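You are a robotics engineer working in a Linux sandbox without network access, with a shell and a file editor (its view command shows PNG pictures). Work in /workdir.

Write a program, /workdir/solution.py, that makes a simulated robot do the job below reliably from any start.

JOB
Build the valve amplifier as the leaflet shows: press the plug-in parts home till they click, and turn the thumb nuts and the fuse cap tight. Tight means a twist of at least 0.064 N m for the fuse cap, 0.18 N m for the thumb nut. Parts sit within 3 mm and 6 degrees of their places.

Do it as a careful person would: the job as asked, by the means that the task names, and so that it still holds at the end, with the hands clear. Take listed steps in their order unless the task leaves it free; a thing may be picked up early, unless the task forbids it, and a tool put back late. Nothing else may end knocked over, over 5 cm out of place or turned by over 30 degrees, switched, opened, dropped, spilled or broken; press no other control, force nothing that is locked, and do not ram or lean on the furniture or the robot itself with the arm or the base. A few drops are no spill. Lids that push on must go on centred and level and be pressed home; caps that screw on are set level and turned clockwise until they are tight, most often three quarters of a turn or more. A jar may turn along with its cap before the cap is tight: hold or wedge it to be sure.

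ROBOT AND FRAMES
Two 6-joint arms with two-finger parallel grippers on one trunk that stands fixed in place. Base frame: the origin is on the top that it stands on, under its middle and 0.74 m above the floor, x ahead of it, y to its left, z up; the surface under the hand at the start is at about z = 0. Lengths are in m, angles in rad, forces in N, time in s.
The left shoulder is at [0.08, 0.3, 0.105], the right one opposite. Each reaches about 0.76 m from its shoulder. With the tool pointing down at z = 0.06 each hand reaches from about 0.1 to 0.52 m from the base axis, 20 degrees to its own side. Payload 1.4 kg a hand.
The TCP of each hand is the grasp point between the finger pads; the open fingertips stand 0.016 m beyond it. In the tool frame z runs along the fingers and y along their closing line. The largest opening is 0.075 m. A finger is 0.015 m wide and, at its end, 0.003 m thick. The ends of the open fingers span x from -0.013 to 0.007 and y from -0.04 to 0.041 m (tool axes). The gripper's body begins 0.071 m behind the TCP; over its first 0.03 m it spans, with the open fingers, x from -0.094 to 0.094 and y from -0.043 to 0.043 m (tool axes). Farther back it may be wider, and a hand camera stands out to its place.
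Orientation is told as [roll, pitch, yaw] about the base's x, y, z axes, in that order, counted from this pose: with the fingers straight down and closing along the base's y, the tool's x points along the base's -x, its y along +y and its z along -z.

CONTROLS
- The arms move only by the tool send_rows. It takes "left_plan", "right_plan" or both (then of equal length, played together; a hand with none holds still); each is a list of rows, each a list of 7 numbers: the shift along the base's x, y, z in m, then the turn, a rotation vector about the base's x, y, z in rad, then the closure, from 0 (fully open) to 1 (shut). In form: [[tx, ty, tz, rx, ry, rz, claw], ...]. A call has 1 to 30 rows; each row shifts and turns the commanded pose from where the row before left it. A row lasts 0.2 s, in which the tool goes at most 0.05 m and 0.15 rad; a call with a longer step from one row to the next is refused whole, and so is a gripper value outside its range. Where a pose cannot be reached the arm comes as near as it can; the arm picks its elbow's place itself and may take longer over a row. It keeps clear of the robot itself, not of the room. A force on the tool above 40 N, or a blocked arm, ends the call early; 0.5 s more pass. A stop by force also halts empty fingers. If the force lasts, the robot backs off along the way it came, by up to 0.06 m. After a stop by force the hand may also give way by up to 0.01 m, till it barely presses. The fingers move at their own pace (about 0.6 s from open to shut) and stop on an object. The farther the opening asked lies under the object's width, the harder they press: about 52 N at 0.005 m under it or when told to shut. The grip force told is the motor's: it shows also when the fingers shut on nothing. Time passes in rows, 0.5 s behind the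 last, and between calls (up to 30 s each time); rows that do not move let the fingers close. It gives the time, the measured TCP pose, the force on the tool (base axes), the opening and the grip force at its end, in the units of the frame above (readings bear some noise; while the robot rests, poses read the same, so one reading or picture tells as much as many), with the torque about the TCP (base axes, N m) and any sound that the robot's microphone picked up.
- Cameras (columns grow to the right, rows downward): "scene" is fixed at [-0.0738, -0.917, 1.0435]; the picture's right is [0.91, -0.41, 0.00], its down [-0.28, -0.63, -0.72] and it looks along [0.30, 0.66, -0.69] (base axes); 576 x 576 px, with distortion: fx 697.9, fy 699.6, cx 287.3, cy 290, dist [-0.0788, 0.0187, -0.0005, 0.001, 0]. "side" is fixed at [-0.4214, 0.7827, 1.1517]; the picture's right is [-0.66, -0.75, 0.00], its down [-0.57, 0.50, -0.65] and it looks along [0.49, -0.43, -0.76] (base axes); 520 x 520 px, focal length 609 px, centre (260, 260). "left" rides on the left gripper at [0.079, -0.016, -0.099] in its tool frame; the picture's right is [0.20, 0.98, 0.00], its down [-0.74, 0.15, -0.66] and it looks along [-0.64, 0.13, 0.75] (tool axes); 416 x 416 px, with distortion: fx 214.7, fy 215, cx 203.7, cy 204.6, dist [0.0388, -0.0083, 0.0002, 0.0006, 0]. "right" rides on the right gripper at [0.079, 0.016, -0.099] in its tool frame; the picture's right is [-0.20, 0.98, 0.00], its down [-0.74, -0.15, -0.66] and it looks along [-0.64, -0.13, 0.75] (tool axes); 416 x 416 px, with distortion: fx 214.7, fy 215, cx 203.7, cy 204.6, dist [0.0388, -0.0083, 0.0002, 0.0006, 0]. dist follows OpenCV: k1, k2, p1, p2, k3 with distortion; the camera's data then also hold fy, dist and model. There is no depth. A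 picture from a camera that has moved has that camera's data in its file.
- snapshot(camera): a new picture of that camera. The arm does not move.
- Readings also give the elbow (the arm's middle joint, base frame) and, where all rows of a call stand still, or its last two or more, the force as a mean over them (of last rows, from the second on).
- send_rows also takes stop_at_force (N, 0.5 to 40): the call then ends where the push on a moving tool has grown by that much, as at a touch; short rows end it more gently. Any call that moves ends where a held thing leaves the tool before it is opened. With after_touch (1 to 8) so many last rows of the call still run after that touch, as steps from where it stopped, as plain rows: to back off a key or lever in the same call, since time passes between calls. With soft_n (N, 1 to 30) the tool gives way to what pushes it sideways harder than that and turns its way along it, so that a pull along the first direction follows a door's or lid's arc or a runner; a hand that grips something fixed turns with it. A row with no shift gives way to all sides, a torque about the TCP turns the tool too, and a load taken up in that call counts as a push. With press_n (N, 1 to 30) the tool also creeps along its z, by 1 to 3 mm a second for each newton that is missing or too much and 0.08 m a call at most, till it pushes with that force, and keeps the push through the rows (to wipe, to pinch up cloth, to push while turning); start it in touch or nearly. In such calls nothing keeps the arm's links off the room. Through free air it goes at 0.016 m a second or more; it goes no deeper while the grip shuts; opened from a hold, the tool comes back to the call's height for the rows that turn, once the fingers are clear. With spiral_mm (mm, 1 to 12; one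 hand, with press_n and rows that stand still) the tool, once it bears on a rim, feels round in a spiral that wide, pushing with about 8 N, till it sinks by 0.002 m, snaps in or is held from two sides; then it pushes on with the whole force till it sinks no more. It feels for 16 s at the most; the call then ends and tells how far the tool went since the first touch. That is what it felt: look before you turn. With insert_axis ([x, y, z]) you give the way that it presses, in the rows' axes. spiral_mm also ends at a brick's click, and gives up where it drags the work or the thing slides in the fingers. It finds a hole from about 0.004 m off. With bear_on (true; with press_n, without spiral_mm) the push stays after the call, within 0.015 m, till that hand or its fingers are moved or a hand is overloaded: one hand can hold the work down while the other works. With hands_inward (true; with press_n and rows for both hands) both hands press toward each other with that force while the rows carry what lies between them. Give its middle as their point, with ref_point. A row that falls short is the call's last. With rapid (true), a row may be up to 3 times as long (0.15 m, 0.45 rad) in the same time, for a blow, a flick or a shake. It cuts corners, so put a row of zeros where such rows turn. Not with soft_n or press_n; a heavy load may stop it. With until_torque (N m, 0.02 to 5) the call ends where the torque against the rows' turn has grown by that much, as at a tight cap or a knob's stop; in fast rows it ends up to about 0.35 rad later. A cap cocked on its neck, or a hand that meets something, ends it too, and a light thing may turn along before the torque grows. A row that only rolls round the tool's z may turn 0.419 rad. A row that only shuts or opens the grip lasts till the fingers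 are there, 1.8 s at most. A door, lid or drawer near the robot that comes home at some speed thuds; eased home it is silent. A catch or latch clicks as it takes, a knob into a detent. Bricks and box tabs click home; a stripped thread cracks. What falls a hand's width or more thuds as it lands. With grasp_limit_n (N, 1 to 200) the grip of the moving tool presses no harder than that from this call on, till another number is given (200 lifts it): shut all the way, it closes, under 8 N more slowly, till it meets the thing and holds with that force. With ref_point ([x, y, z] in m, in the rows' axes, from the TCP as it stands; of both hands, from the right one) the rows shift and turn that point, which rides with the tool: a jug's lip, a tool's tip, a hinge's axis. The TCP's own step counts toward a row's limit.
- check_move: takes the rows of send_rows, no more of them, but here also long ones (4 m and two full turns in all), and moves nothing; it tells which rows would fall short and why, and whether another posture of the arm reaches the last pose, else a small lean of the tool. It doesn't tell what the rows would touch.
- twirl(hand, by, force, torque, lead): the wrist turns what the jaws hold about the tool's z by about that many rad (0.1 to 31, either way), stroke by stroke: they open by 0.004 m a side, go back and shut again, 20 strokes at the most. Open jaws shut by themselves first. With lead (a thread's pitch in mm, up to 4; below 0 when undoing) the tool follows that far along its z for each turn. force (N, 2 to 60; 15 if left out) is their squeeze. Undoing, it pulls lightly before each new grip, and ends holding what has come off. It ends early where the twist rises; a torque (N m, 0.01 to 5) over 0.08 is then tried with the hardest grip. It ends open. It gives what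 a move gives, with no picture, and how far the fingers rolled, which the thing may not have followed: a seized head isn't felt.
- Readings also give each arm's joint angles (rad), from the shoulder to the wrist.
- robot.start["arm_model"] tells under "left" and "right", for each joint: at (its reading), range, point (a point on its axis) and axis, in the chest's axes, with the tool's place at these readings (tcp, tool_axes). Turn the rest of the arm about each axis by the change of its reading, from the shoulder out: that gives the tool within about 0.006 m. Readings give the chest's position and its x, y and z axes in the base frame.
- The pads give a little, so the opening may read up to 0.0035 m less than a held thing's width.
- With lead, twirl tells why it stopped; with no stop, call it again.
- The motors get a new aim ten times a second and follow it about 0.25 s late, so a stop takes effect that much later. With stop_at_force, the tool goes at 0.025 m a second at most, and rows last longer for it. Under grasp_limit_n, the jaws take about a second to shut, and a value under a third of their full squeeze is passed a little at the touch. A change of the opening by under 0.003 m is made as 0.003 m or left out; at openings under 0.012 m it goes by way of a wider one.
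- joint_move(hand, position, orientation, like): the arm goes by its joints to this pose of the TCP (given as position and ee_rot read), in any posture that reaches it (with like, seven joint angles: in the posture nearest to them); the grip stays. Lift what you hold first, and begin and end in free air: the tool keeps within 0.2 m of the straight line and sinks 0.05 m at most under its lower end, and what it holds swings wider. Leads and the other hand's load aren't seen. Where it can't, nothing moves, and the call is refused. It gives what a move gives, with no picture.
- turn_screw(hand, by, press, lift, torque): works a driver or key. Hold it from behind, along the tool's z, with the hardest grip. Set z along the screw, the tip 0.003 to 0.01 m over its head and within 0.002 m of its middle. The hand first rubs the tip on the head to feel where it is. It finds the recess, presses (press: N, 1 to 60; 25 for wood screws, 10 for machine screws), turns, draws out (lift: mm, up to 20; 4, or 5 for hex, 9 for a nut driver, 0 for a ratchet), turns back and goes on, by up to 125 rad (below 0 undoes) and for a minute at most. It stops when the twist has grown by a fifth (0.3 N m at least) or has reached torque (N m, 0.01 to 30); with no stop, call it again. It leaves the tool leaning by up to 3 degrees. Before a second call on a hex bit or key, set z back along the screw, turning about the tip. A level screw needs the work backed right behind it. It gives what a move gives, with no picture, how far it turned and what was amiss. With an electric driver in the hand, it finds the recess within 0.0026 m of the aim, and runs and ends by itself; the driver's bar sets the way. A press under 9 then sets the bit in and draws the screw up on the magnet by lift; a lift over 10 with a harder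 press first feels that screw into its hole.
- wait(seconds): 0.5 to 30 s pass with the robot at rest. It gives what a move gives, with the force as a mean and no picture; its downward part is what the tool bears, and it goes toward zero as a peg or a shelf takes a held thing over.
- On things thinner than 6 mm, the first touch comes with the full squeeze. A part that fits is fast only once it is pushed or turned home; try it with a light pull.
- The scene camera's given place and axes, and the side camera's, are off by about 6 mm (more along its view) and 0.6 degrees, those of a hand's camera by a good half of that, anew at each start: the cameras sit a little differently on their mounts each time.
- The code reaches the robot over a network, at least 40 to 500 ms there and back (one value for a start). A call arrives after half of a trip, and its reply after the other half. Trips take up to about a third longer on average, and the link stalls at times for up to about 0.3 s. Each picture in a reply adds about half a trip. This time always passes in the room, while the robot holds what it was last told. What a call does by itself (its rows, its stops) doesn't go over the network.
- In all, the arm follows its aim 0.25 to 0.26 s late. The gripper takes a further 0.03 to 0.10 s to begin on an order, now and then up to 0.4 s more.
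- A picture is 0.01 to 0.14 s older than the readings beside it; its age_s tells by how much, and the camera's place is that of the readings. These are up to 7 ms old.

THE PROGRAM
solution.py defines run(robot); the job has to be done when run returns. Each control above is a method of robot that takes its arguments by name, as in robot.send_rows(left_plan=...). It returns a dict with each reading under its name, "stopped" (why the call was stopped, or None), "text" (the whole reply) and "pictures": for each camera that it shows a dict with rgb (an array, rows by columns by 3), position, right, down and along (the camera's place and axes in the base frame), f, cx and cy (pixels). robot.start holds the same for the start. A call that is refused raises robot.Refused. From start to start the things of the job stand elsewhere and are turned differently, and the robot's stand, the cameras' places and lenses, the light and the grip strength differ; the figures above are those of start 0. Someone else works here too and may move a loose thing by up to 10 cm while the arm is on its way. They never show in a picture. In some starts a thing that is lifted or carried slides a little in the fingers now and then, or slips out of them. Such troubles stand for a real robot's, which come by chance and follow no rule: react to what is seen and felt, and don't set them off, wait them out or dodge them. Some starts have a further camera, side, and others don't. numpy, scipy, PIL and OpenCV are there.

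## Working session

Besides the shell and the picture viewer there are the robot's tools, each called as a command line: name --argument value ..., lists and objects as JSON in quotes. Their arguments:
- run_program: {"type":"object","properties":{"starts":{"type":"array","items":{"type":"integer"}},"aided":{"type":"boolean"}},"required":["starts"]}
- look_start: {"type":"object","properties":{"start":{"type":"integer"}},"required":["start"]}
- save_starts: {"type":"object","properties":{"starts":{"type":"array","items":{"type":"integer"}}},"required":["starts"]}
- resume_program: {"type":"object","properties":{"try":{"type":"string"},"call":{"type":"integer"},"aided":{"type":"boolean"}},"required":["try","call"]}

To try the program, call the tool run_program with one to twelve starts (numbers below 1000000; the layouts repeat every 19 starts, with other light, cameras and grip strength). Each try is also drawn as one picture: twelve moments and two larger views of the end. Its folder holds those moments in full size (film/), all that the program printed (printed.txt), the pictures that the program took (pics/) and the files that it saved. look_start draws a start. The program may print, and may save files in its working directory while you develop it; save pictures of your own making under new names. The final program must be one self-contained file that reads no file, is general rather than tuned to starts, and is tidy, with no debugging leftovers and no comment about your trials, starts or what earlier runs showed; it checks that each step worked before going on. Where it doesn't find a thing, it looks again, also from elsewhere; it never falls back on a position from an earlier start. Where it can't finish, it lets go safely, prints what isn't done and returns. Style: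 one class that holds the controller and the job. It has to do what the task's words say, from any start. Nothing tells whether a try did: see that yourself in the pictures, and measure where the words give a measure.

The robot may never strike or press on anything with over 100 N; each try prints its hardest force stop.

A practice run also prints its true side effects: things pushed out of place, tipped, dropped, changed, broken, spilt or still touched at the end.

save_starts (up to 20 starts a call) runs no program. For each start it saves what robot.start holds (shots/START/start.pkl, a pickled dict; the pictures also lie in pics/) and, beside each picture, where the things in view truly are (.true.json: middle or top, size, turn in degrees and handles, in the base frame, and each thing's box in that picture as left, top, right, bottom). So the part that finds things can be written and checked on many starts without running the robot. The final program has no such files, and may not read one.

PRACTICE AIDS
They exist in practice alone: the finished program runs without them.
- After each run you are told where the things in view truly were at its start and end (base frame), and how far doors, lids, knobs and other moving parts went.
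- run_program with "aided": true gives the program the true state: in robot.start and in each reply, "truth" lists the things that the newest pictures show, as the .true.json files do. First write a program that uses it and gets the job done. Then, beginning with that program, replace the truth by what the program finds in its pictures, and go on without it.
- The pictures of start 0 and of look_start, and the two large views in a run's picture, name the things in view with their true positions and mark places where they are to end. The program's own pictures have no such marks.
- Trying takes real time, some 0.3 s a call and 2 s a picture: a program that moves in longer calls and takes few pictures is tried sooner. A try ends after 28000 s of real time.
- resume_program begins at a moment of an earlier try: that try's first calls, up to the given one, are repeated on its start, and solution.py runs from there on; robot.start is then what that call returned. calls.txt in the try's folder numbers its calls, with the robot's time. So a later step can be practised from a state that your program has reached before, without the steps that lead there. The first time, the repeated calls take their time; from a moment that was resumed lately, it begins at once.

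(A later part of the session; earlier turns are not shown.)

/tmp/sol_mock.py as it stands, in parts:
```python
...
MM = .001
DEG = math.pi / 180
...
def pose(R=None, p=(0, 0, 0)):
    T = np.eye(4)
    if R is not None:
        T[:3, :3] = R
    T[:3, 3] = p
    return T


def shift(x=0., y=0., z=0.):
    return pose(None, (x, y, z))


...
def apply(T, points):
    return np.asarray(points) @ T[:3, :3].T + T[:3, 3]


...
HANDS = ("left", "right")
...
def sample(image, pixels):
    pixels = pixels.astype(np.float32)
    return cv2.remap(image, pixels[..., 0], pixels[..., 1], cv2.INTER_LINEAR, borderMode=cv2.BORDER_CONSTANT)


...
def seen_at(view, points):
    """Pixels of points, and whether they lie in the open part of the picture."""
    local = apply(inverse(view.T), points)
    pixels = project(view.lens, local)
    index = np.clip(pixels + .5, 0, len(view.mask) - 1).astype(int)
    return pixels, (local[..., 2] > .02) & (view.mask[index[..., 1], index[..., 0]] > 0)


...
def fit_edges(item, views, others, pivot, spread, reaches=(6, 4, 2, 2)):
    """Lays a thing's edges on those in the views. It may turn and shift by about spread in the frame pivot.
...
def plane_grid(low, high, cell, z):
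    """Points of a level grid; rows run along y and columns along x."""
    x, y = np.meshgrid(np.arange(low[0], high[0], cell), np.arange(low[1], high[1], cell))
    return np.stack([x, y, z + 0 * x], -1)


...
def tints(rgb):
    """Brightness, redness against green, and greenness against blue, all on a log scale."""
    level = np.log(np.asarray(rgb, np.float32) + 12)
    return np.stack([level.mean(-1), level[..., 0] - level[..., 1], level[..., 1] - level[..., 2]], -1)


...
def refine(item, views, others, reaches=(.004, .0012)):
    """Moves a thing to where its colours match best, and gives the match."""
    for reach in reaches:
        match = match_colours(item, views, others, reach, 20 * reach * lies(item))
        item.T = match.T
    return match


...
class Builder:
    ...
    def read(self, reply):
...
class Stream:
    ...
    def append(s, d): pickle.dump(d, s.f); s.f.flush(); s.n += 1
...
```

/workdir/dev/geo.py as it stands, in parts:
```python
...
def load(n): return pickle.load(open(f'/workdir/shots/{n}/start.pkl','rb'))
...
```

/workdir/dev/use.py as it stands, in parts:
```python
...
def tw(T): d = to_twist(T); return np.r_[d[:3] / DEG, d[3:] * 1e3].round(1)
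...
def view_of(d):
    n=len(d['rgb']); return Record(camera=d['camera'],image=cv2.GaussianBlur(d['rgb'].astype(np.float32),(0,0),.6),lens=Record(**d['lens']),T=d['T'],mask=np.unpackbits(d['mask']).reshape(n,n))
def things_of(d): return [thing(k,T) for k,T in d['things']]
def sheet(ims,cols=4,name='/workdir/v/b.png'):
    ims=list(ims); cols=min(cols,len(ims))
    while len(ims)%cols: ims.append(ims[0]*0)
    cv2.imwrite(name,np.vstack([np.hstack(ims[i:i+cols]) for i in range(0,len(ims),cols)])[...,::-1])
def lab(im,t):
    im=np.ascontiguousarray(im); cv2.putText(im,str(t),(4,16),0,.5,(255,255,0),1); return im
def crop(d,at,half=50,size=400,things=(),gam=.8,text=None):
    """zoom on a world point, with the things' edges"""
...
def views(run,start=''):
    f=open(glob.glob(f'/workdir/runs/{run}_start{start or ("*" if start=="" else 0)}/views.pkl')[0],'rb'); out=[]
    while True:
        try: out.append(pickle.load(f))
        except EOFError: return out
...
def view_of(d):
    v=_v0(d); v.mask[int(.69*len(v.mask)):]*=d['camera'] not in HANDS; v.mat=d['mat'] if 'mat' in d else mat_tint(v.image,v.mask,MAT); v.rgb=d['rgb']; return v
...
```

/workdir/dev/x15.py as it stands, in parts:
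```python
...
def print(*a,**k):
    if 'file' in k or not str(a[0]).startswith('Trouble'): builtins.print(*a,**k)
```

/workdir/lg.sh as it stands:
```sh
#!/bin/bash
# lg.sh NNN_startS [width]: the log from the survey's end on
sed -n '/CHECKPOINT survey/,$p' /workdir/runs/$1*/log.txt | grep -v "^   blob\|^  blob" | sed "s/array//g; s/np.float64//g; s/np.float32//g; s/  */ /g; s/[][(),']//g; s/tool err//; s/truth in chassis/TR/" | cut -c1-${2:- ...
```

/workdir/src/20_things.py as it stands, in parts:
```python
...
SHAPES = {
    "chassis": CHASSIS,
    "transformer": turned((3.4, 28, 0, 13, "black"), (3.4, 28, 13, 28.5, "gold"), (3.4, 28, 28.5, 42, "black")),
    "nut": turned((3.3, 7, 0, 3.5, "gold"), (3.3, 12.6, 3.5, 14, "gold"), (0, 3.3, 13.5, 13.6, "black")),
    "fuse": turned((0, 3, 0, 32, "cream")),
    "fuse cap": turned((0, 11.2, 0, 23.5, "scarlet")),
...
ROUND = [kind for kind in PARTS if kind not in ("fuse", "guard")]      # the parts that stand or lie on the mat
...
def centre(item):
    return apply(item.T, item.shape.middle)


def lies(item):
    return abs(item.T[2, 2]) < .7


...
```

run_program --starts '[95,96,97,98,100,104]' --aided true

```text
start 95: the program ran to its end; ended at 588 s after 291 calls; force stops 0; side effects: none; picture: runs/032_start95/film.png
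truly, at the start (base frame, m): amplifier chassis middle [0.29, 0.108, 0.055], turned -7.0 degrees; ceramic fuse middle [0.319, 0.387, 0.024], turned -88.0 degrees; output transformer middle [0.466, -0.401, 0.021], turned -89.0 degrees; output transformer middle [0.32, -0.152, 0.021], turned 16.0 degrees; valve guard middle [0.356, -0.312, 0.017], turned -1.0 degrees; rectifier valve middle [0.339, 0.598, 0.015], turned -174.0 degrees; fuse cap middle [0.161, -0.104, 0.012], turned 77.0 degrees; input valve middle [0.26, 0.288, 0.011], turned 60.0 degrees; output valve middle [0.204, 0.366, 0.011], turned -134.0 degrees; screening can middle [0.115, 0.566, 0.013], turned 10.0 degrees; capacitor middle [0.455, 0.614, 0.018], turned -12.0 degrees; fluted knob middle [0.366, -0.062, 0.01], turned -146.0 degrees; thumb nut middle [0.39, -0.207, 0.007], turned 49.0 degrees; thumb nut middle [0.428, -0.078, 0.007], turned -24.0 degrees; input valve middle [0.451, 0.335, 0.011], turned -170.0 degrees; output valve middle [0.554, 0.529, 0.011], turned 10.0 degrees
truly, at the end (base frame, m): 
wall 448 cpu 33 calls 291 pics 106

start 96: the program ran to its end; ended at 616 s after 269 calls; force stops 0; side effects: none; picture: runs/032_start96/film.png
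truly, at the start (base frame, m): amplifier chassis middle [0.304, 0.105, 0.055], turned 5.0 degrees; ceramic fuse middle [0.303, 0.382, 0.024], turned -89.0 degrees; output transformer middle [0.488, -0.224, 0.021], turned -65.0 degrees; output transformer middle [0.198, -0.152, 0.021], turned 166.0 degrees; valve guard middle [0.36, -0.31, 0.017], turned 0.0 degrees; rectifier valve middle [0.164, 0.421, 0.015], turned -116.0 degrees; fuse cap middle [0.388, -0.078, 0.012], turned -172.0 degrees; input valve middle [0.1, 0.562, 0.011], turned -154.0 degrees; output valve middle [0.47, 0.439, 0.011], turned -130.0 degrees; screening can middle [0.208, 0.54, 0.013], turned 61.0 degrees; capacitor middle [0.319, 0.609, 0.018], turned 111.0 degrees; fluted knob middle [0.512, -0.009, 0.01], turned 175.0 degrees; thumb nut middle [0.437, -0.145, 0.007], turned -154.0 degrees; thumb nut middle [0.452, -0.072, 0.007], turned -138.0 degrees; input valve middle [0.064, 0.445, 0.011], turned -69.0 degrees; output valve middle [0.229, 0.294, 0.011], turned 9.0 degrees
truly, at the end (base frame, m): amplifier chassis middle [0.304, 0.105, 0.055], turned 5.0 degrees; ceramic fuse middle [0.303, 0.382, 0.024], turned -89.0 degrees; output transformer middle [0.488, -0.224, 0.021], turned -65.0 degrees; output transformer middle [0.176, 0.716, 0.021], turned 92.0 degrees; valve guard middle [0.36, -0.31, 0.017], turned 0.0 degrees; rectifier valve middle [0.164, 0.421, 0.015], turned -116.0 degrees; fuse cap middle [0.31, 0.717, 0.012], turned -22.0 degrees; input valve middle [0.1, 0.562, 0.011], turned -154.0 degrees; output valve middle [0.47, 0.439, 0.011], turned -130.0 degrees; screening can middle [0.208, 0.54, 0.013], turned 61.0 degrees; capacitor middle [0.319, 0.609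, 0.018], turned 111.0 degrees; fluted knob middle [0.512, -0.009, 0.01], turned 175.0 degrees; thumb nut middle [0.437, -0.145, 0.007], turned -154.0 degrees; thumb nut middle [0.452, -0.072, 0.007], turned -138.0 degrees; input valve middle [0.064, 0.445, 0.011], turned -69.0 degrees; output valve middle [0.229, 0.294, 0.011], turned 9.0 degrees
wall 463 cpu 30 calls 269 pics 95

start 97: the program ran to its end; ended at 630 s after 272 calls; force stops 0; side effects: none; picture: runs/032_start97/film.png
truly, at the start (base frame, m): amplifier chassis middle [0.29, 0.162, 0.055], turned -94.0 degrees; ceramic fuse middle [0.32, 0.38, 0.024], turned -90.0 degrees; output transformer middle [0.495, -0.015, 0.021], turned 68.0 degrees; output transformer middle [0.453, -0.222, 0.021], turned -156.0 degrees; valve guard middle [0.331, -0.339, 0.017], turned 5.0 degrees; rectifier valve middle [0.191, 0.574, 0.015], turned -101.0 degrees; fuse cap middle [0.201, -0.165, 0.012], turned -54.0 degrees; input valve middle [0.235, 0.484, 0.011], turned -172.0 degrees; output valve middle [0.52, 0.429, 0.011], turned 162.0 degrees; screening can middle [0.384, 0.633, 0.013], turned 170.0 degrees; capacitor middle [0.286, 0.586, 0.018], turned -96.0 degrees; fluted knob middle [0.15, -0.067, 0.01], turned -16.0 degrees; thumb nut middle [0.131, -0.018, 0.007], turned -22.0 degrees; thumb nut middle [0.141, -0.175, 0.007], turned -22.0 degrees; input valve middle [0.465, 0.205, 0.011], turned 15.0 degrees; output valve middle [0.588, 0.532, 0.011], turned -66.0 degrees
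truly, at the end (base frame, m): 
wall 475 cpu 34 calls 272 pics 97

start 98: the program ran to its end; ended at 488 s after 242 calls; force stops 0; side effects: kit coil1 is still touched; picture: runs/032_start98/film.png
truly, at the start (base frame, m): amplifier chassis middle [0.32, 0.13, 0.055], turned -90.0 degrees; ceramic fuse middle [0.32, 0.38, 0.024], turned -90.0 degrees; output transformer middle [0.491, 0.035, 0.021], turned -49.0 degrees; output transformer middle [0.47, -0.142, 0.021], turned 35.0 degrees; valve guard middle [0.325, -0.316, 0.017], turned -3.0 degrees; rectifier valve middle [0.523, 0.443, 0.015], turned -117.0 degrees; fuse cap middle [0.129, -0.122, 0.012], turned 62.0 degrees; input valve middle [0.187, 0.402, 0.011], turned -147.0 degrees; output valve middle [0.613, 0.517, 0.011], turned 26.0 degrees; screening can middle [0.17, 0.209, 0.013], turned -102.0 degrees; capacitor middle [0.503, 0.318, 0.018], turned -151.0 degrees; fluted knob middle [0.473, 0.126, 0.01], turned 165.0 degrees; thumb nut middle [0.379, -0.114, 0.007], turned -104.0 degrees; thumb nut middle [0.464, -0.41, 0.007], turned -21.0 degrees; input valve middle [0.417, 0.326, 0.011], turned 122.0 degrees; output valve middle [0.248, 0.53, 0.011], turned 64.0 degrees
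truly, at the end (base frame, m): amplifier chassis middle [0.32, 0.13, 0.055], turned -90.0 degrees; ceramic fuse middle [0.32, 0.38, 0.024], turned -90.0 degrees; output transformer middle [0.491, 0.035, 0.021], turned -49.0 degrees; output transformer middle [0.132, -0.1, 0.299], turned -114.0 degrees; valve guard middle [0.325, -0.316, 0.017], turned -3.0 degrees; rectifier valve middle [0.523, 0.443, 0.015], turned -117.0 degrees; fuse cap middle [0.131, 0.547, 0.012], turned -174.0 degrees; input valve middle [0.187, 0.402, 0.011], turned -147.0 degrees; output valve middle [0.613, 0.517, 0.011], turned 26.0 degrees; screening can middle [0.17, 0.209, 0.013], turned -102.0 degrees; capacitor middle [0.503, 0.318, 0.018], turned -151.0 degrees; fluted knob middle [0.473, 0.126, 0.01], turned 165.0 degrees; thumb nut middle [0.379, -0.114, 0.007], turned -104.0 degrees; thumb nut middle [0.464, -0.41, 0.007], turned -21.0 degrees; input valve middle [0.417, 0.326, 0.011], turned 122.0 degrees; output valve middle [0.248, 0.53, 0.011], turned 64.0 degrees
transformer out of the left arm's reach
Traceback (most recent call last):
  File "solution.py", line 2338, in job
    try: one(b,kind)
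         ~~~^^^^^^^^
  File "solution.py", line 2324, in one
    b.hand_over(plan.hand,*top_grasps(kind)); b.set_down(OTHER[plan.hand])
    ~~~~~~~~~~~^^^^^^^^^^^^^^^^^^^^^^^^^^^^^
  File "solution.py", line 1718, in hand_over
    self.travel(taker, way[-1], rest=2)
    ~~~~~~~~~~~^^^^^^^^^^^^^^^^^^^^^^^^
  File "solution.py", line 1195, in travel
    raise RuntimeError(f"out of the {hand} arm's reach")
RuntimeError: out of the left arm's reach

During handling of the above exception, another exception occurred:

Traceback (most recent call last):
  File "solution.py", line 2178, in guarded
    try: f(b)
         ~^^^
  File "solution.py", line 2340, in job
    b.note('TROUBLE','',e); print(kind,e); b.recover()
                                           ~~~~~~~~~^^
  File "solution.py", line 2086, in recover
    self.free_hands()
    ~~~~~~~~~~~~~~~^^
  File "solution.py", line 2082, in free_hands
    self.set_down(hand)
    ~~~~~~~~~~~~~^^^^^^
  File "solution.py", line 1773, in set_down
    raise RuntimeError(f"no room on the mat for the {item.kind}")
RuntimeError: no room on the mat for the transformer
wall 386 cpu 33 calls 242 pics 89

start 100: the program ran to its end; ended at 539 s after 263 calls; force stops 0; side effects: none; picture: runs/032_start100/film.png
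truly, at the start (base frame, m): amplifier chassis middle [0.328, -0.287, 0.055], turned -91.0 degrees; output transformer middle [0.435, -0.553, 0.021], turned 167.0 degrees; output transformer middle [0.588, -0.588, 0.021], turned 84.0 degrees; valve guard middle [0.363, -0.699, 0.017], turned -4.0 degrees; rectifier valve middle [0.191, 0.167, 0.015], turned -71.0 degrees; fuse cap middle [0.397, -0.486, 0.012], turned -144.0 degrees; input valve middle [0.183, 0.008, 0.011], turned -96.0 degrees; output valve middle [0.072, -0.125, 0.011], turned 143.0 degrees; screening can middle [0.469, 0.077, 0.013], turned -70.0 degrees; capacitor middle [0.568, 0.089, 0.018], turned -55.0 degrees; fluted knob middle [0.512, -0.442, 0.01], turned -170.0 degrees; thumb nut middle [0.37, -0.599, 0.007], turned -7.0 degrees; thumb nut middle [0.121, -0.48, 0.007], turned 160.0 degrees; input valve middle [0.223, 0.056, 0.011], turned -96.0 degrees; output valve middle [0.489, -0.269, 0.011], turned 2.0 degrees; screening can middle [0.48, 0.183, 0.013], turned 101.0 degrees
truly, at the end (base frame, m): amplifier chassis middle [0.328, -0.287, 0.055], turned -91.0 degrees; output transformer middle [0.426, 0.271, 0.021], turned -154.0 degrees; output transformer middle [0.588, -0.588, 0.021], turned 84.0 degrees; valve guard middle [0.363, -0.699, 0.017], turned -4.0 degrees; rectifier valve middle [0.191, 0.167, 0.015], turned -71.0 degrees; fuse cap middle [0.242, 0.271, 0.012], turned 118.0 degrees; input valve middle [0.183, 0.008, 0.011], turned -96.0 degrees; output valve middle [0.072, -0.125, 0.011], turned 143.0 degrees; screening can middle [0.469, 0.077, 0.013], turned -70.0 degrees; capacitor middle [0.568, 0.089, 0.018], turned -55.0 degrees; fluted knob middle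 [0.344, 0.27, 0.01], turned 177.0 degrees; thumb nut middle [0.37, -0.599, 0.007], turned -7.0 degrees; thumb nut middle [0.276, 0.169, 0.007], turned -81.0 degrees; input valve middle [0.223, 0.056, 0.011], turned -96.0 degrees; output valve middle [0.489, -0.269, 0.011], turned 2.0 degrees; screening can middle [0.48, 0.183, 0.013], turned 101.0 degrees
wall 397 cpu 29 calls 263 pics 93

start 104: the program ran to its end; ended at 514 s after 267 calls; force stops 0; side effects: none; picture: runs/032_start104/film.png
truly, at the start (base frame, m): amplifier chassis middle [0.32, 0.23, 0.055], turned -90.0 degrees; ceramic fuse middle [0.32, 0.48, 0.024], turned -90.0 degrees; output transformer middle [0.316, -0.311, 0.021], turned -125.0 degrees; output transformer middle [0.492, 0.146, 0.021], turned 162.0 degrees; valve guard middle [0.449, -0.23, 0.017], turned -1.0 degrees; rectifier valve middle [0.439, 0.447, 0.015], turned 113.0 degrees; fuse cap middle [0.251, -0.057, 0.012], turned 23.0 degrees; input valve middle [0.227, 0.492, 0.011], turned -71.0 degrees; output valve middle [0.522, 0.357, 0.011], turned -137.0 degrees; screening can middle [0.203, 0.568, 0.013], turned 93.0 degrees; capacitor middle [0.504, 0.447, 0.018], turned 15.0 degrees; fluted knob middle [0.076, -0.052, 0.01], turned -92.0 degrees; thumb nut middle [0.548, -0.063, 0.007], turned 13.0 degrees; thumb nut middle [0.044, 0.066, 0.007], turned -172.0 degrees; input valve middle [0.132, 0.454, 0.011], turned 42.0 degrees; output valve middle [0.151, 0.352, 0.011], turned -8.0 degrees
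truly, at the end (base frame, m): amplifier chassis middle [0.32, 0.23, 0.055], turned -90.0 degrees; ceramic fuse middle [0.32, 0.48, 0.024], turned -90.0 degrees; output transformer middle [0.272, 0.724, 0.021], turned 16.0 degrees; output transformer middle [0.492, 0.146, 0.021], turned 162.0 degrees; valve guard middle [0.449, -0.23, 0.017], turned -1.0 degrees; rectifier valve middle [0.439, 0.447, 0.015], turned 113.0 degrees; fuse cap middle [0.156, -0.116, 0.012], turned 112.0 degrees; input valve middle [0.227, 0.492, 0.011], turned -71.0 degrees; output valve middle [0.522, 0.357, 0.011], turned -137.0 degrees; screening can middle [0.203, 0.568, 0.013], turned 93.0 degrees; capacitor middle [0.504, 0.447, 0.018], turned 15.0 degrees; fluted knob middle [0.304, -0.118, 0.01], turned 129.0 degrees; thumb nut middle [0.548, -0.063, 0.007], turned 13.0 degrees; thumb nut middle [0.044, 0.066, 0.007], turned -172.0 degrees; input valve middle [0.132, 0.454, 0.011], turned 42.0 degrees; output valve middle [0.151, 0.352, 0.011], turned -8.0 degrees
wall 398 cpu 32 calls 267 pics 98
```

```bash
cd /workdir; for s in 95 96 97 98 100 104; do echo == $s; ./lg.sh 032_start$s 150 | grep "NOTED\|TROUBLE\|spot"; done; cat > dev/n3.py <<'E'
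exec(open('/workdir/dev/use.py').read())
ims=[]
for kind,h in (('nut',32),('fuse cap',36),('knob',40),('transformer',70)):
  for s in (95,96,97,100,104):
    V=[d for d in views('032',s) if d['tag']=='near '+kind]
    if not V: ims.append(np.zeros((240,240,3),np.uint8)); continue
    d=V[0]; a=d['arms'][d['camera']]; at=apply(a['tool'],.045*Z)
    n=min([t for t in things_of(d) if t.kind in ROUND],key=lambda t:np.linalg.norm(centre(t)-at))
    ims.append(crop(d,centre(n),half=h,size=240,text=f"{s} {d['n']} {n.kind} {n.T[2,2]:.0f}"))
sheet(ims,5)
E
python3 dev/n3.py
```

```text
== 95
 spot nut 0.3 1 0
NOTED nut 1.0 1.4 2.6 0.  TR  159.6 -167.8 7.  world 440.9 -78.7 7.  tilt 0 yaw -24.0 0.0 0.014
 spot fuse cap 0.0 1 0
NOTED fuse cap 1.0 5.9 2.1 0.  TR -347.3 457.1 12.  world  16.5 605.  12.  tilt 180 yaw -10.0 0.0 0.024
 spot knob 0.0 1 0
NOTED knob -1.0 -2.6 4.1 0.  TR  96.2 -159.5 10.  world 379.  -62.4 10.  tilt 0 yaw -146.0 0.0 0.019
 spot transformer 0.1 1 0
NOTED transformer 1.0 -14. -38.6 0.  None
== 96
 spot nut 0.0 1 0
NOTED nut 1.0  0.9 -2. 0.  TR  132.  -189.2 7.  world 450.9 -70.2 7.  tilt 0 yaw -138.0 0.0 0.014
 spot fuse cap 1.0 1 0
NOTED fuse cap 1.0 0.6 5.5 0.  TR  59.3 609.1 12.  world 309.7 718.9 12.  tilt 180 yaw -22.0 0.0 0.024
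 spot knob 0.0 1 0
NOTED knob -1.0 0.7 0.6 0.  TR  197.3 -131.7 10.  world 511.  -7.3 10.  tilt 0 yaw 175.0 0.0 0.019
 spot transformer 0.0 1 0
NOTED transformer 1.0 2.6 2.6 0.  TR -74.3 619.8 21.  world 175.7 718.  21.  tilt 180 yaw 92.0 0.0 0.042
== 97
 spot nut 0.0 2 0
NOTED nut 1.0 -0.6 0. 0.  TR -427.2 -227.4 7.  world  83.9 604.8 7.  tilt 180 yaw 121.0 0.0 0.014
 spot fuse cap 0.0 2 0
NOTED fuse cap 1.0 -0.6 1.2 0.  TR -292.6 -158.8 12.  world 144.2 466.3 12.  tilt 180 yaw 30.0 0.0 0.024
 spot knob 0.0 1 0
NOTED knob -1.0  3.4 -1.4 0.  TR 269.  124.1 10.  world  392.6 -111.4 10.  tilt 180 yaw 2.0 0.0 0.019
 spot transformer 0.1 1 0
NOTED transformer 1.0 -0.6 -1.4 0.  None
== 98
 spot nut 0.0 1 0
NOTED nut 1.0 -0.6 5.4 0.  TR 244. 59. 7. world  379.4 -112.1 7.  tilt 0 yaw -104.0 0.0 0.014
 spot fuse cap 0.0 1 0
NOTED fuse cap 1.0 2.1 3.4 0.  TR -417. -189. 12. world 129.8 548.3 12.  tilt 180 yaw -174.0 0.0 0.024
 spot knob 0.6 1 0
NOTED knob -1.0  4.6 -75.4 0.  TR  4. 153. 10. world 472.8 128.2 10.  tilt 0 yaw 165.0 0.0 0.019
TROUBLE n 241 out of the left arms reach one hand_over travel
 b.noteTROUBLEe; printkinde; b.recover
== 100
 spot nut 0.0 1 0
NOTED nut 1.0 -1.2 1.4 0.  None
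 spot fuse cap 0.0 1 0
NOTED fuse cap 1.0 -1.4 0.8 0.  TR -556.4 -95.7 12.  world 251.3 272.9 12.  tilt 180 yaw 118.0 0.0 0.024
 spot knob 0.0 1 0
NOTED knob -1.0 0.1 1.4 0.  TR -557.2 6.3 10.  world 353.3 270.9 10.  tilt 180 yaw 177.0 0.0 0.019
 spot transformer 0.4 1 0
NOTED transformer 1.0 1.9 1.5 0.  TR -559.6 88.2 21.  world 435.3 271.1 21.  tilt 180 yaw -154.0 0.0 0.042
== 104
 spot nut 0.0 2 0
NOTED nut 1.0 -0.3 4.6 0.  TR  164. -276. 7. world 49.6 65.6 7.  tilt 0 yaw -172.0 0.0 0.014
 spot fuse cap 0.0 2 0
NOTED fuse cap 1.0  18. -24.6 0.  TR  346. -164. 12. world  159.3 -117.8 12.  tilt 0 yaw 112.0 0.0 0.024
 spot knob 0.0 1 0
NOTED knob -1.0  1.4 -0.5 0.  TR 348. -16. 10. world  307.3 -121.7 10.  tilt 180 yaw 129.0 0.0 0.019
 spot transformer 1.5 5 0
NOTED transformer 1.0 -3.1 5.1 0.  TR -494. -48. 21. world 285.9 720.7 21.  tilt 180 yaw 16.0 0.0 0.042
```

View /workdir/v/b.png

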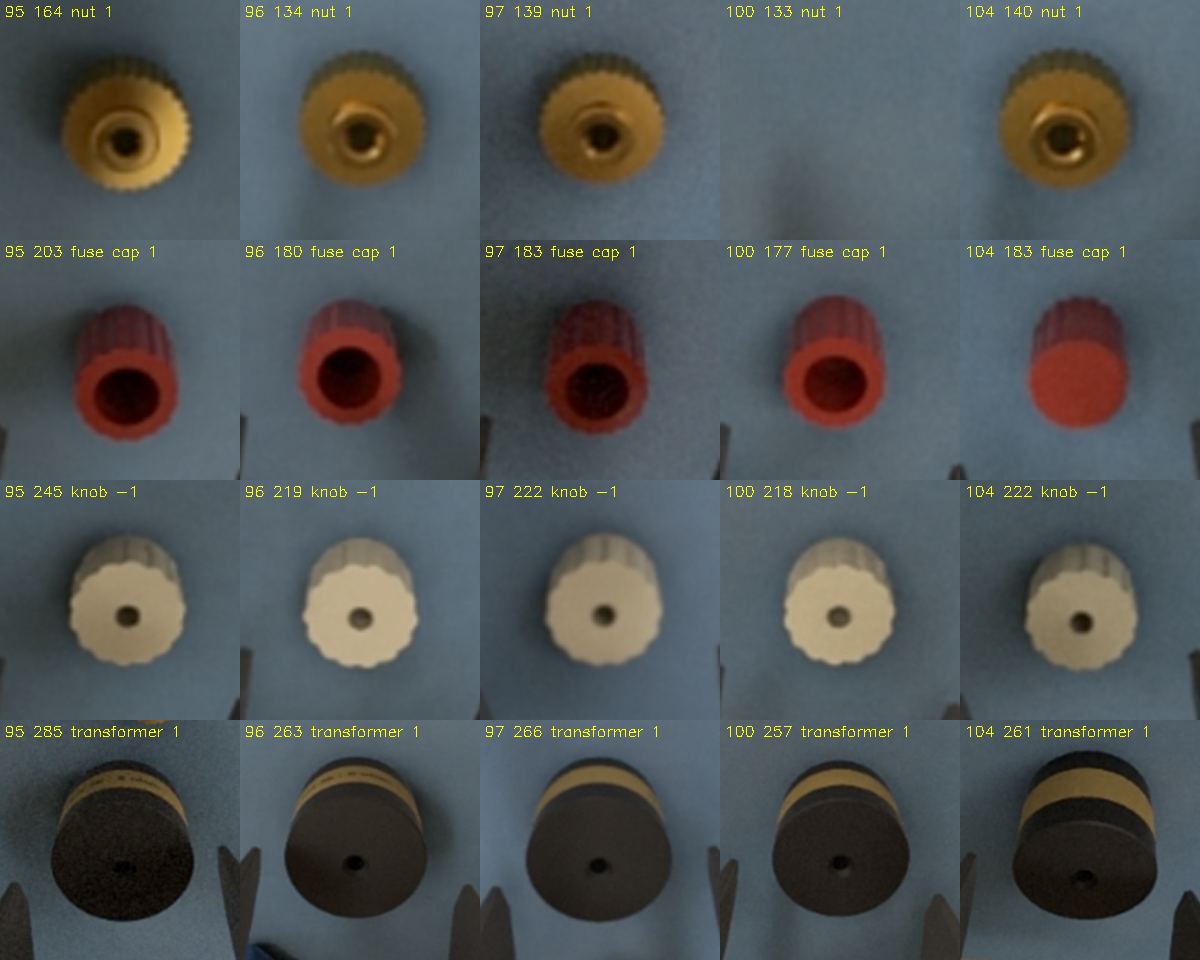

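```bash
cd /workdir; cat > dev/n4.py <<'E'
exec(open('/workdir/dev/use.py').read())
ims=[]
for s in (96,97,100,104):
    A=views('032',s)
    V=[d for d in A if d['tag']=='flip transformer']; W=[d for d in A if d['tag']=='near transformer']
    for d in (V[0],W[1],W[2]):
        a=d['arms'][d['camera']]; at=apply(a['tool'],.045*Z)
        n=min([t for t in things_of(d) if t.kind in ROUND],key=lambda t:np.linalg.norm(centre(t)-at))
        ims.append(crop(d,centre(n),half=55,size=380,gam=.55,text=f"{s} {d['n']} {d['tag']}"))
sheet(ims,3)
E
python3 dev/n4.py
```

```text
(no output)
```

View /workdir/v/b.png

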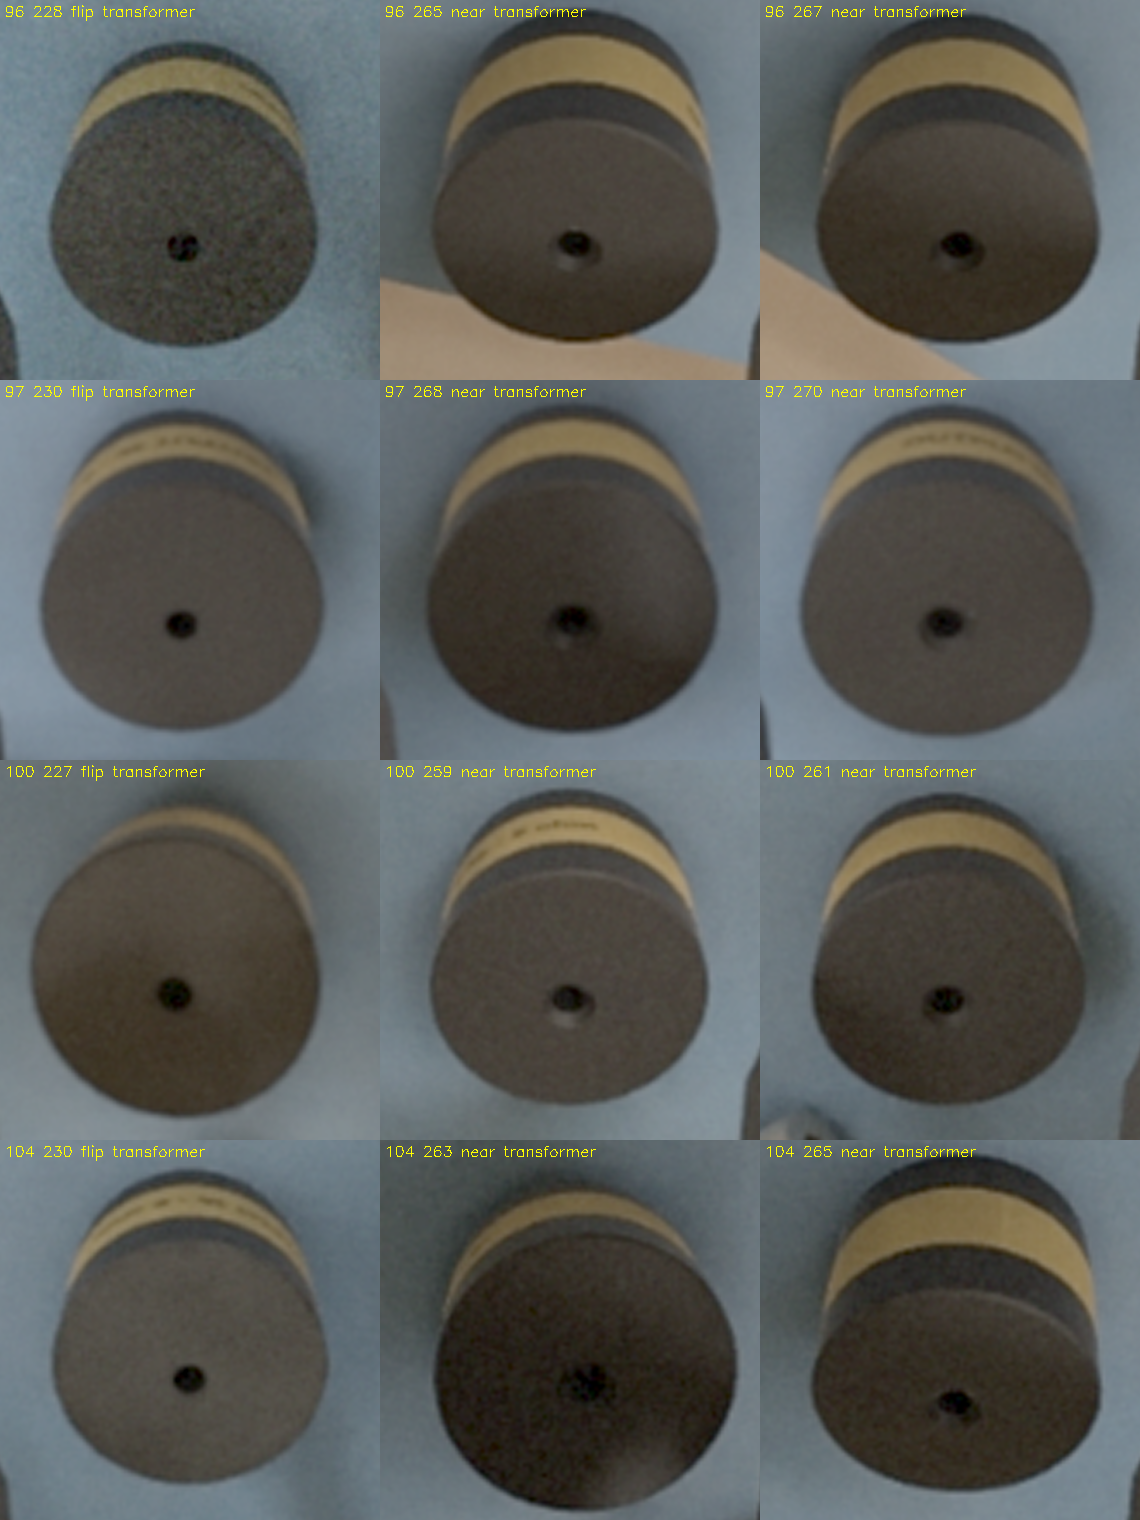

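```bash
cd /workdir; cat > dev/n5.py <<'E'
exec(open('/workdir/dev/use.py').read())
import os
SHORT=('nut','fuse cap','knob','transformer'); out=[]
def take(run,s,d,kind,head):
    a=d['arms'][d['camera']]; at=apply(a['tool'],.045*Z); T=things_of(d)
    L=[t for t in T if t.kind==kind]
    if not L: return
    n=min(L,key=lambda t:np.linalg.norm(centre(t)-at))
    if np.linalg.norm(centre(n)-at)>.03 or lies(n) or centre(n)[2]>.03: return
    n.T=shift(*centre(n)[:2]); v=view_of(d); others=[t for t in T if t is not n and t.kind not in('room','bases')]
    m=refine(n,[v],others)
    if m.density<.4: return
    f=fit_edges(n,[v],others,pose(None,centre(n)),[0,0,0,.004,.004,.0005],(8,5,3,2))
    out.append(dict(run=run,s=s,n=d['n'],kind=kind,head=head,T=f.T,share=f.share,d={k:d[k] for k in ('rgb','lens','T','mask','camera','mat','n','tag')}))
for f in sorted(glob.glob('/workdir/runs/03[012]_start*')):
    run,s=os.path.basename(f).split('_start'); V=views(run,s)
    for i,d in enumerate(V):
        if d['camera'] not in HANDS: continue
        if d['tag'].startswith('near'):
            kind=d['tag'][5:]; take(run,s,d,kind,not (s=='104' and kind=='fuse cap'))
        elif i+1<len(V) and not d['arms'][d['camera']]['load'] and V[i+1]['arms'][d['camera']]['load'] in SHORT and not any(a['load'] for a in d['arms'].values()):
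            kind=V[i+1]['arms'][d['camera']]['load']
            take(run,s,d,kind,run=='031' and (s,d['n']) in (('96',198),('97',204),('104',221)))
pickle.dump(out,open('/workdir/dev/faces.pkl','wb'))
import collections; print(collections.Counter((o['kind'],o['head']) for o in out))
E
time python3 dev/n5.py
```

```text
Counter({('nut', False): 66, ('transformer', False): 56, ('knob', False): 26, ('knob', True): 24, ('fuse cap', False): 23, ('nut', True): 23, ('fuse cap', True): 20, ('transformer', True): 20})
real	0m9.635s
user	0m7.357s
sys	0m1.958s
```

```bash
cd /workdir; cat > dev/n6.py <<'E'
exec(open('/workdir/dev/use.py').read())
F=pickle.load(open('/workdir/dev/faces.pkl','rb'))
PLAIN={'nut':(4.8,9.5),'fuse cap':(0,9),'knob':(0,7),'transformer':(4.5,8)}
def relief(kind,view,T):
    inner,outer=PLAIN[kind]
    grid=plane_grid((-.012,-.012),(.0121,.0121),MM/2,0)
    level=tints(sample(view.image,seen_at(view,apply(T,grid))[0]))[...,0]
    x,y=grid[...,0]/MM,grid[...,1]/MM
    if inner:
        dark=cv2.GaussianBlur(level,(0,0),3.5)+(np.hypot(x,y)>2.5); k=np.unravel_index(dark.argmin(),dark.shape); x,y=x-x[k],y-y[k]
    r=np.hypot(x,y); m=(r>=inner)&(r<outer)
    A=np.c_[np.ones(m.sum()),x[m],y[m]] if kind!='nut' else np.c_[np.ones(m.sum()),x[m],y[m],x[m]**2,y[m]**2,x[m]*y[m]]
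    e=level[m]-A@np.linalg.lstsq(A,level[m],rcond=None)[0]
    return e.std(),level,m
ims=[]
for kind in PLAIN:
    for head in (0,1):
        R=[(relief(kind,view_of(o['d']),o['T']@shift(z=2*SHAPES[kind].middle[2])),o) for o in F if o['kind']==kind and o['head']==head]
        R.sort(key=lambda r:r[0][0]); print(kind,head,[int(r[0][0]*1000) for r in R])
        for (e,l,m),o in (R[:8] if head else R[-8:]):
            im=np.clip(128+(l-np.median(l[m]))*250,0,255).astype(np.uint8); im=np.dstack([im]*3); im[...,2][m]//=2
            ims.append(lab(cv2.resize(im,(147,147),interpolation=cv2.INTER_NEAREST),'%s %d %d'%(o['s'],o['n'],e*1000)))
sheet(ims,8)
E
python3 dev/n6.py
```

```text
nut 0 [6, 6, 7, 7, 8, 8, 8, 9, 9, 9, 10, 10, 10, 11, 11, 11, 11, 11, 11, 11, 11, 11, 12, 12, 13, 13, 13, 13, 13, 13, 14, 14, 14, 15, 15, 16, 17, 17, 17, 17, 17, 18, 18, 18, 19, 20, 20, 21, 21, 23, 23, 24, 25, 25, 26, 29, 31, 32, 34, 36, 36, 38, 46, 68, 73, 130]
nut 1 [68, 72, 80, 95, 96, 100, 103, 112, 112, 115, 117, 123, 124, 125, 130, 132, 143, 145, 153, 161, 178, 186, 186]
fuse cap 0 [10, 18, 18, 21, 23, 24, 25, 25, 25, 25, 25, 25, 25, 26, 28, 29, 30, 30, 34, 35, 37, 37, 41]
fuse cap 1 [295, 341, 342, 350, 352, 355, 355, 377, 386, 387, 401, 406, 406, 412, 433, 436, 439, 450, 452, 484]
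knob 0 [16, 17, 24, 27, 28, 31, 34, 35, 37, 42, 45, 46, 46, 54, 55, 56, 59, 68, 73, 76, 88, 88, 109, 113, 225, 250]
knob 1 [32, 34, 35, 40, 270, 280, 281, 299, 305, 305, 308, 309, 325, 329, 336, 343, 344, 378, 388, 407, 408, 433, 444, 448]
transformer 0 [13, 14, 14, 15, 15, 16, 16, 16, 16, 17, 17, 18, 19, 20, 21, 22, 25, 25, 25, 25, 27, 27, 27, 27, 27, 28, 30, 30, 31, 31, 32, 32, 32, 33, 33, 36, 37, 39, 39, 40, 40, 41, 42, 43, 44, 46, 46, 46, 47, 50, 51, 51, 54, 58, 62, 98]
transformer 1 [58, 65, 72, 77, 78, 78, 82, 84, 84, 84, 85, 85, 89, 99, 100, 105, 106, 106, 106, 119]
```

View /workdir/v/b.png

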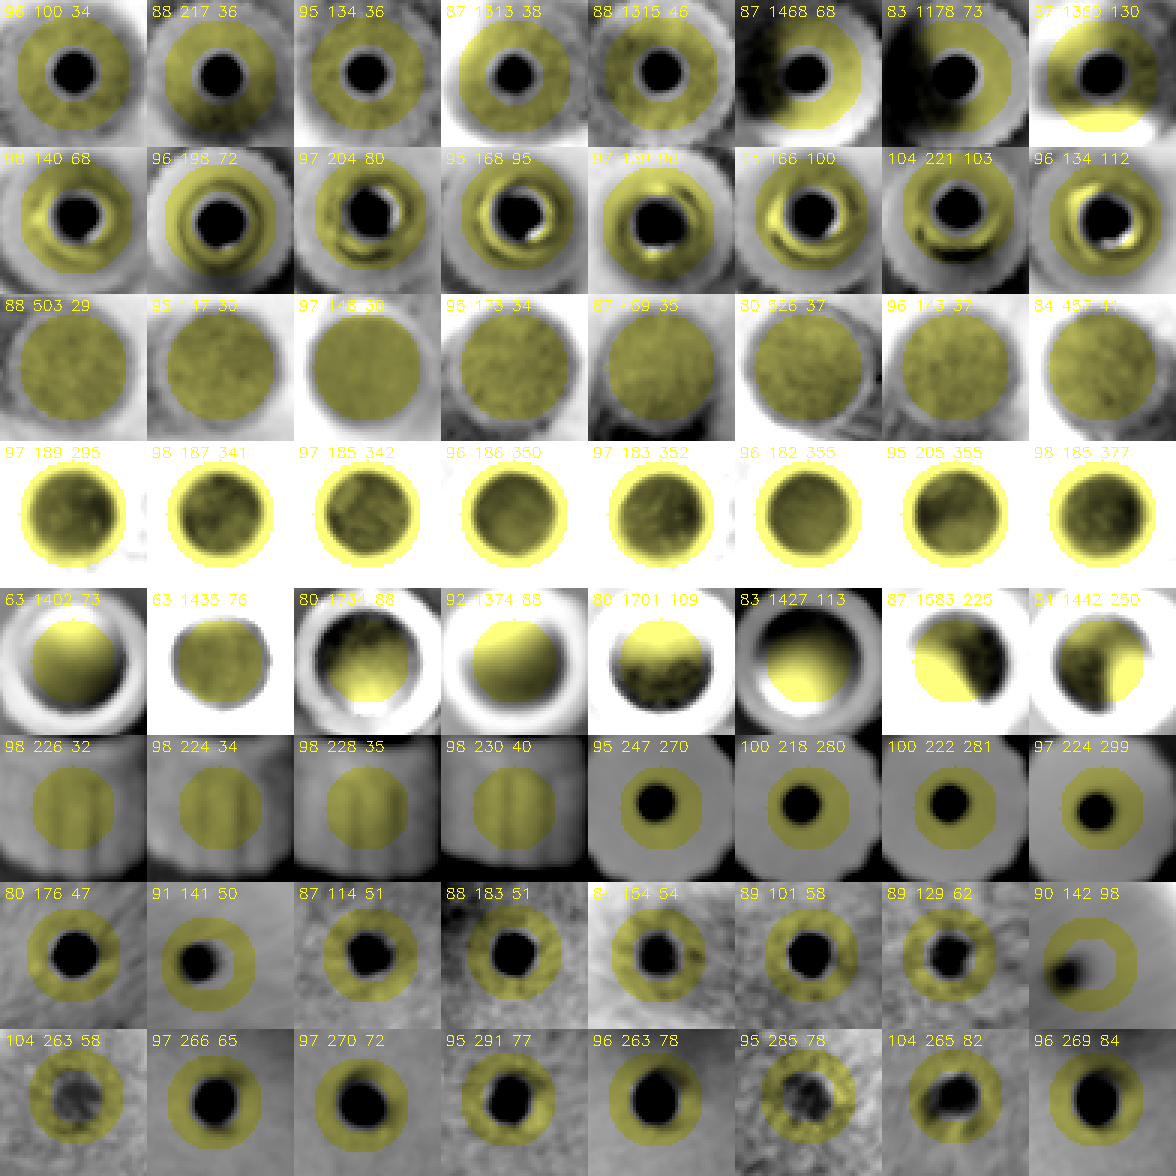

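```bash
cd /workdir; cat > dev/n6.py <<'E'
exec(open('/workdir/dev/use.py').read())
F=pickle.load(open('/workdir/dev/faces.pkl','rb'))
def relief(view,T,r0,r1,deg,n):
    def level(points): return tints(sample(view.image,seen_at(view,apply(T,points))[0]))[...,0]
    grid=plane_grid((-.009,-.009),(.009,.009),MM/4,0)
    dark=cv2.GaussianBlur(level(grid),(0,0),8)[16:-16,16:-16]
    hole=grid[16:-16,16:-16].reshape(-1,3)[dark.argmin()]
    r=np.arange(r0,r1,.5)*MM; a=np.arange(72)*5*DEG
    P=level(hole+r[:,None,None]*np.stack([np.cos(a),np.sin(a),0*a],-1)).reshape(len(r),n,-1).mean(2)
    return math.sqrt(np.polyfit(r/MM,P,deg,full=True)[1].mean()/len(r))
for kind,opts in (('nut',[(4.6,9.6,1,12),(4.6,9.6,2,12),(5,10.1,2,12),(5,9.6,2,18)]),('transformer',[(4.4,9.6,1,8),(4.4,9.6,0,8),(4.8,8.6,0,8),(4.6,12,1,8),(5,12,1,8),(4.6,12,1,6)])):
  for o_ in opts:
    print(kind,o_)
    for head in (0,1):
        R=sorted(int(1000*relief(view_of(o['d']),o['T']@shift(z=2*SHAPES[kind].middle[2]),*o_)) for o in F if o['kind']==kind and o['head']==head)
        print('  ',head,R[-14:] if not head else R[:14])
E
python3 dev/n6.py
```

```text
nut (4.6, 9.6, 1, 12)
   0 [11, 11, 11, 12, 13, 14, 14, 15, 15, 16, 18, 18, 18, 23]
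   1 [56, 59, 59, 59, 61, 66, 70, 76, 85, 87, 88, 89, 89, 90]
nut (4.6, 9.6, 2, 12)
   0 [7, 7, 7, 7, 8, 8, 8, 9, 9, 9, 9, 9, 11, 14]
   1 [38, 42, 42, 45, 52, 53, 54, 55, 55, 61, 62, 64, 65, 66]
nut (5, 10.1, 2, 12)
   0 [7, 7, 7, 8, 8, 8, 8, 8, 9, 10, 10, 10, 11, 12]
   1 [32, 38, 41, 41, 42, 47, 47, 48, 50, 54, 55, 55, 56, 57]
nut (5, 9.6, 2, 18)
   0 [7, 7, 8, 8, 8, 8, 8, 8, 9, 9, 10, 10, 12, 12]
   1 [33, 38, 39, 41, 44, 46, 47, 48, 50, 53, 55, 55, 56, 58]
transformer (4.4, 9.6, 1, 8)
   0 [20, 21, 21, 21, 22, 22, 22, 23, 23, 24, 26, 27, 28, 29]
   1 [24, 27, 28, 28, 30, 32, 34, 34, 35, 35, 36, 37, 38, 38]
transformer (4.4, 9.6, 0, 8)
   0 [30, 30, 30, 31, 34, 35, 36, 37, 38, 39, 41, 43, 47, 56]
   1 [46, 48, 50, 53, 54, 59, 60, 61, 63, 64, 64, 66, 67, 70]
transformer (4.8, 8.6, 0, 8)
   0 [20, 21, 22, 22, 23, 24, 25, 26, 28, 32, 32, 33, 35, 40]
   1 [28, 35, 40, 40, 40, 46, 46, 47, 49, 51, 52, 53, 53, 54]
transformer (4.6, 12, 1, 8)
   0 [18, 18, 19, 19, 19, 19, 20, 20, 20, 21, 24, 24, 24, 25]
   1 [24, 26, 28, 29, 29, 31, 31, 31, 31, 32, 36, 36, 36, 36]
transformer (5, 12, 1, 8)
   0 [14, 14, 15, 16, 16, 16, 17, 18, 18, 18, 20, 20, 21, 22]
   1 [21, 21, 22, 22, 23, 24, 24, 25, 26, 26, 27, 27, 28, 29]
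transformer (4.6, 12, 1, 6)
   0 [16, 17, 17, 18, 18, 18, 18, 19, 19, 20, 22, 22, 23, 24]
   1 [23, 24, 27, 27, 27, 29, 29, 30, 31, 31, 33, 34, 34, 35]
```

```bash
cd /workdir; cat > dev/n7.py <<'E'
exec(open('/workdir/dev/use.py').read())
ims=[]
for s,kind in ((95,'transformer'),(98,'knob'),(104,'fuse cap')):
    A=views('032',s)
    V=[d for d in A if d['tag']=='flip '+kind]; W=[d for d in A if d['tag']=='near '+kind]
    print(s,[d['n'] for d in V])
    for d in V[-3:]+W[:1]:
        a=d['arms'][d['camera']]; at=apply(a['tool'],.0*Z if a['load'] else .045*Z)
        L=[t for t in things_of(d) if t.kind==kind]; n=min(L,key=lambda t:np.linalg.norm(centre(t)-at))
        ims.append(crop(d,centre(n),half=75,size=300,gam=.7,things=[n],text=f"{s} {d['n']} {d['tag']}"))
        if a['load']: print(d['n'],tw(a['grip']),a['width'])
sheet(ims,4)
E
python3 dev/n7.py; grep -n "TEXT" runs/032_start{95,98,104}/log.txt | cut -c1-250; sed -n '/^20[5-9]/,/^21[5]/p' runs/032_start98/calls_log.txt | cut -c1-200
```

```text
95 [254, 259, 261, 269]
259 [ 19.2 178.4   0.1   0.3   0.   29.4] 0.0554
261 [ -0.1   0.1 167.7   0.5   0.1 -12.3] 0.0554
269 [-112.8 -140.3    0.    -0.6    0.    22.4] 0.0554
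98 [190, 197, 199, 208]
197 [ 18.5 178.3   0.1  -1.1   0.   16.8] 0.0269
199 [ -1.   -0.1 168.2  -1.   -0.1  -2.6] 0.0269
208 [113.1 139.7   0.3  -1.3   0.   20.1] 0.027
104 [149, 156, 158, 167]
156 [  37.6 -176.    -0.    -1.     0.    17. ] 0.0221
158 [  -0.4   -0.  -155.9    0.2   -0.6   -5.4] 0.0221
167 [-150.7  -98.     0.6   -0.6    0.    24.1] 0.0221
runs/032_start95/log.txt:66:   TEXT n 274 send_rows ['the left forearm leant on something, up to 7 N']
runs/032_start104/log.txt:40:   TEXT n 171 send_rows ['heard: thud']
205 t=419.1 send_rows {'left_plan': 1, 'grasp_limit_n': 200} None []
206 t=420.3 send_rows {'right_plan': 1} None []
207 t=421.6 send_rows {'right_plan': 3} None []
208 t=None snapshot {'camera': 'left'} None 
209 t=429.2 send_rows {'left_plan': 25} None []
210 t=430.3 send_rows {'left_plan': 26, 'stop_at_force': 20} None []
211 t=431.2 send_rows {'left_plan': 7} None []
212 t=432.2 send_rows {'left_plan': 1} None []
213 t=433.5 send_rows {'left_plan': 3} None []
214 t=439.1 send_rows {'left_plan': 24} None []
215 t=442.8 send_rows {'right_plan': 15} None []
```

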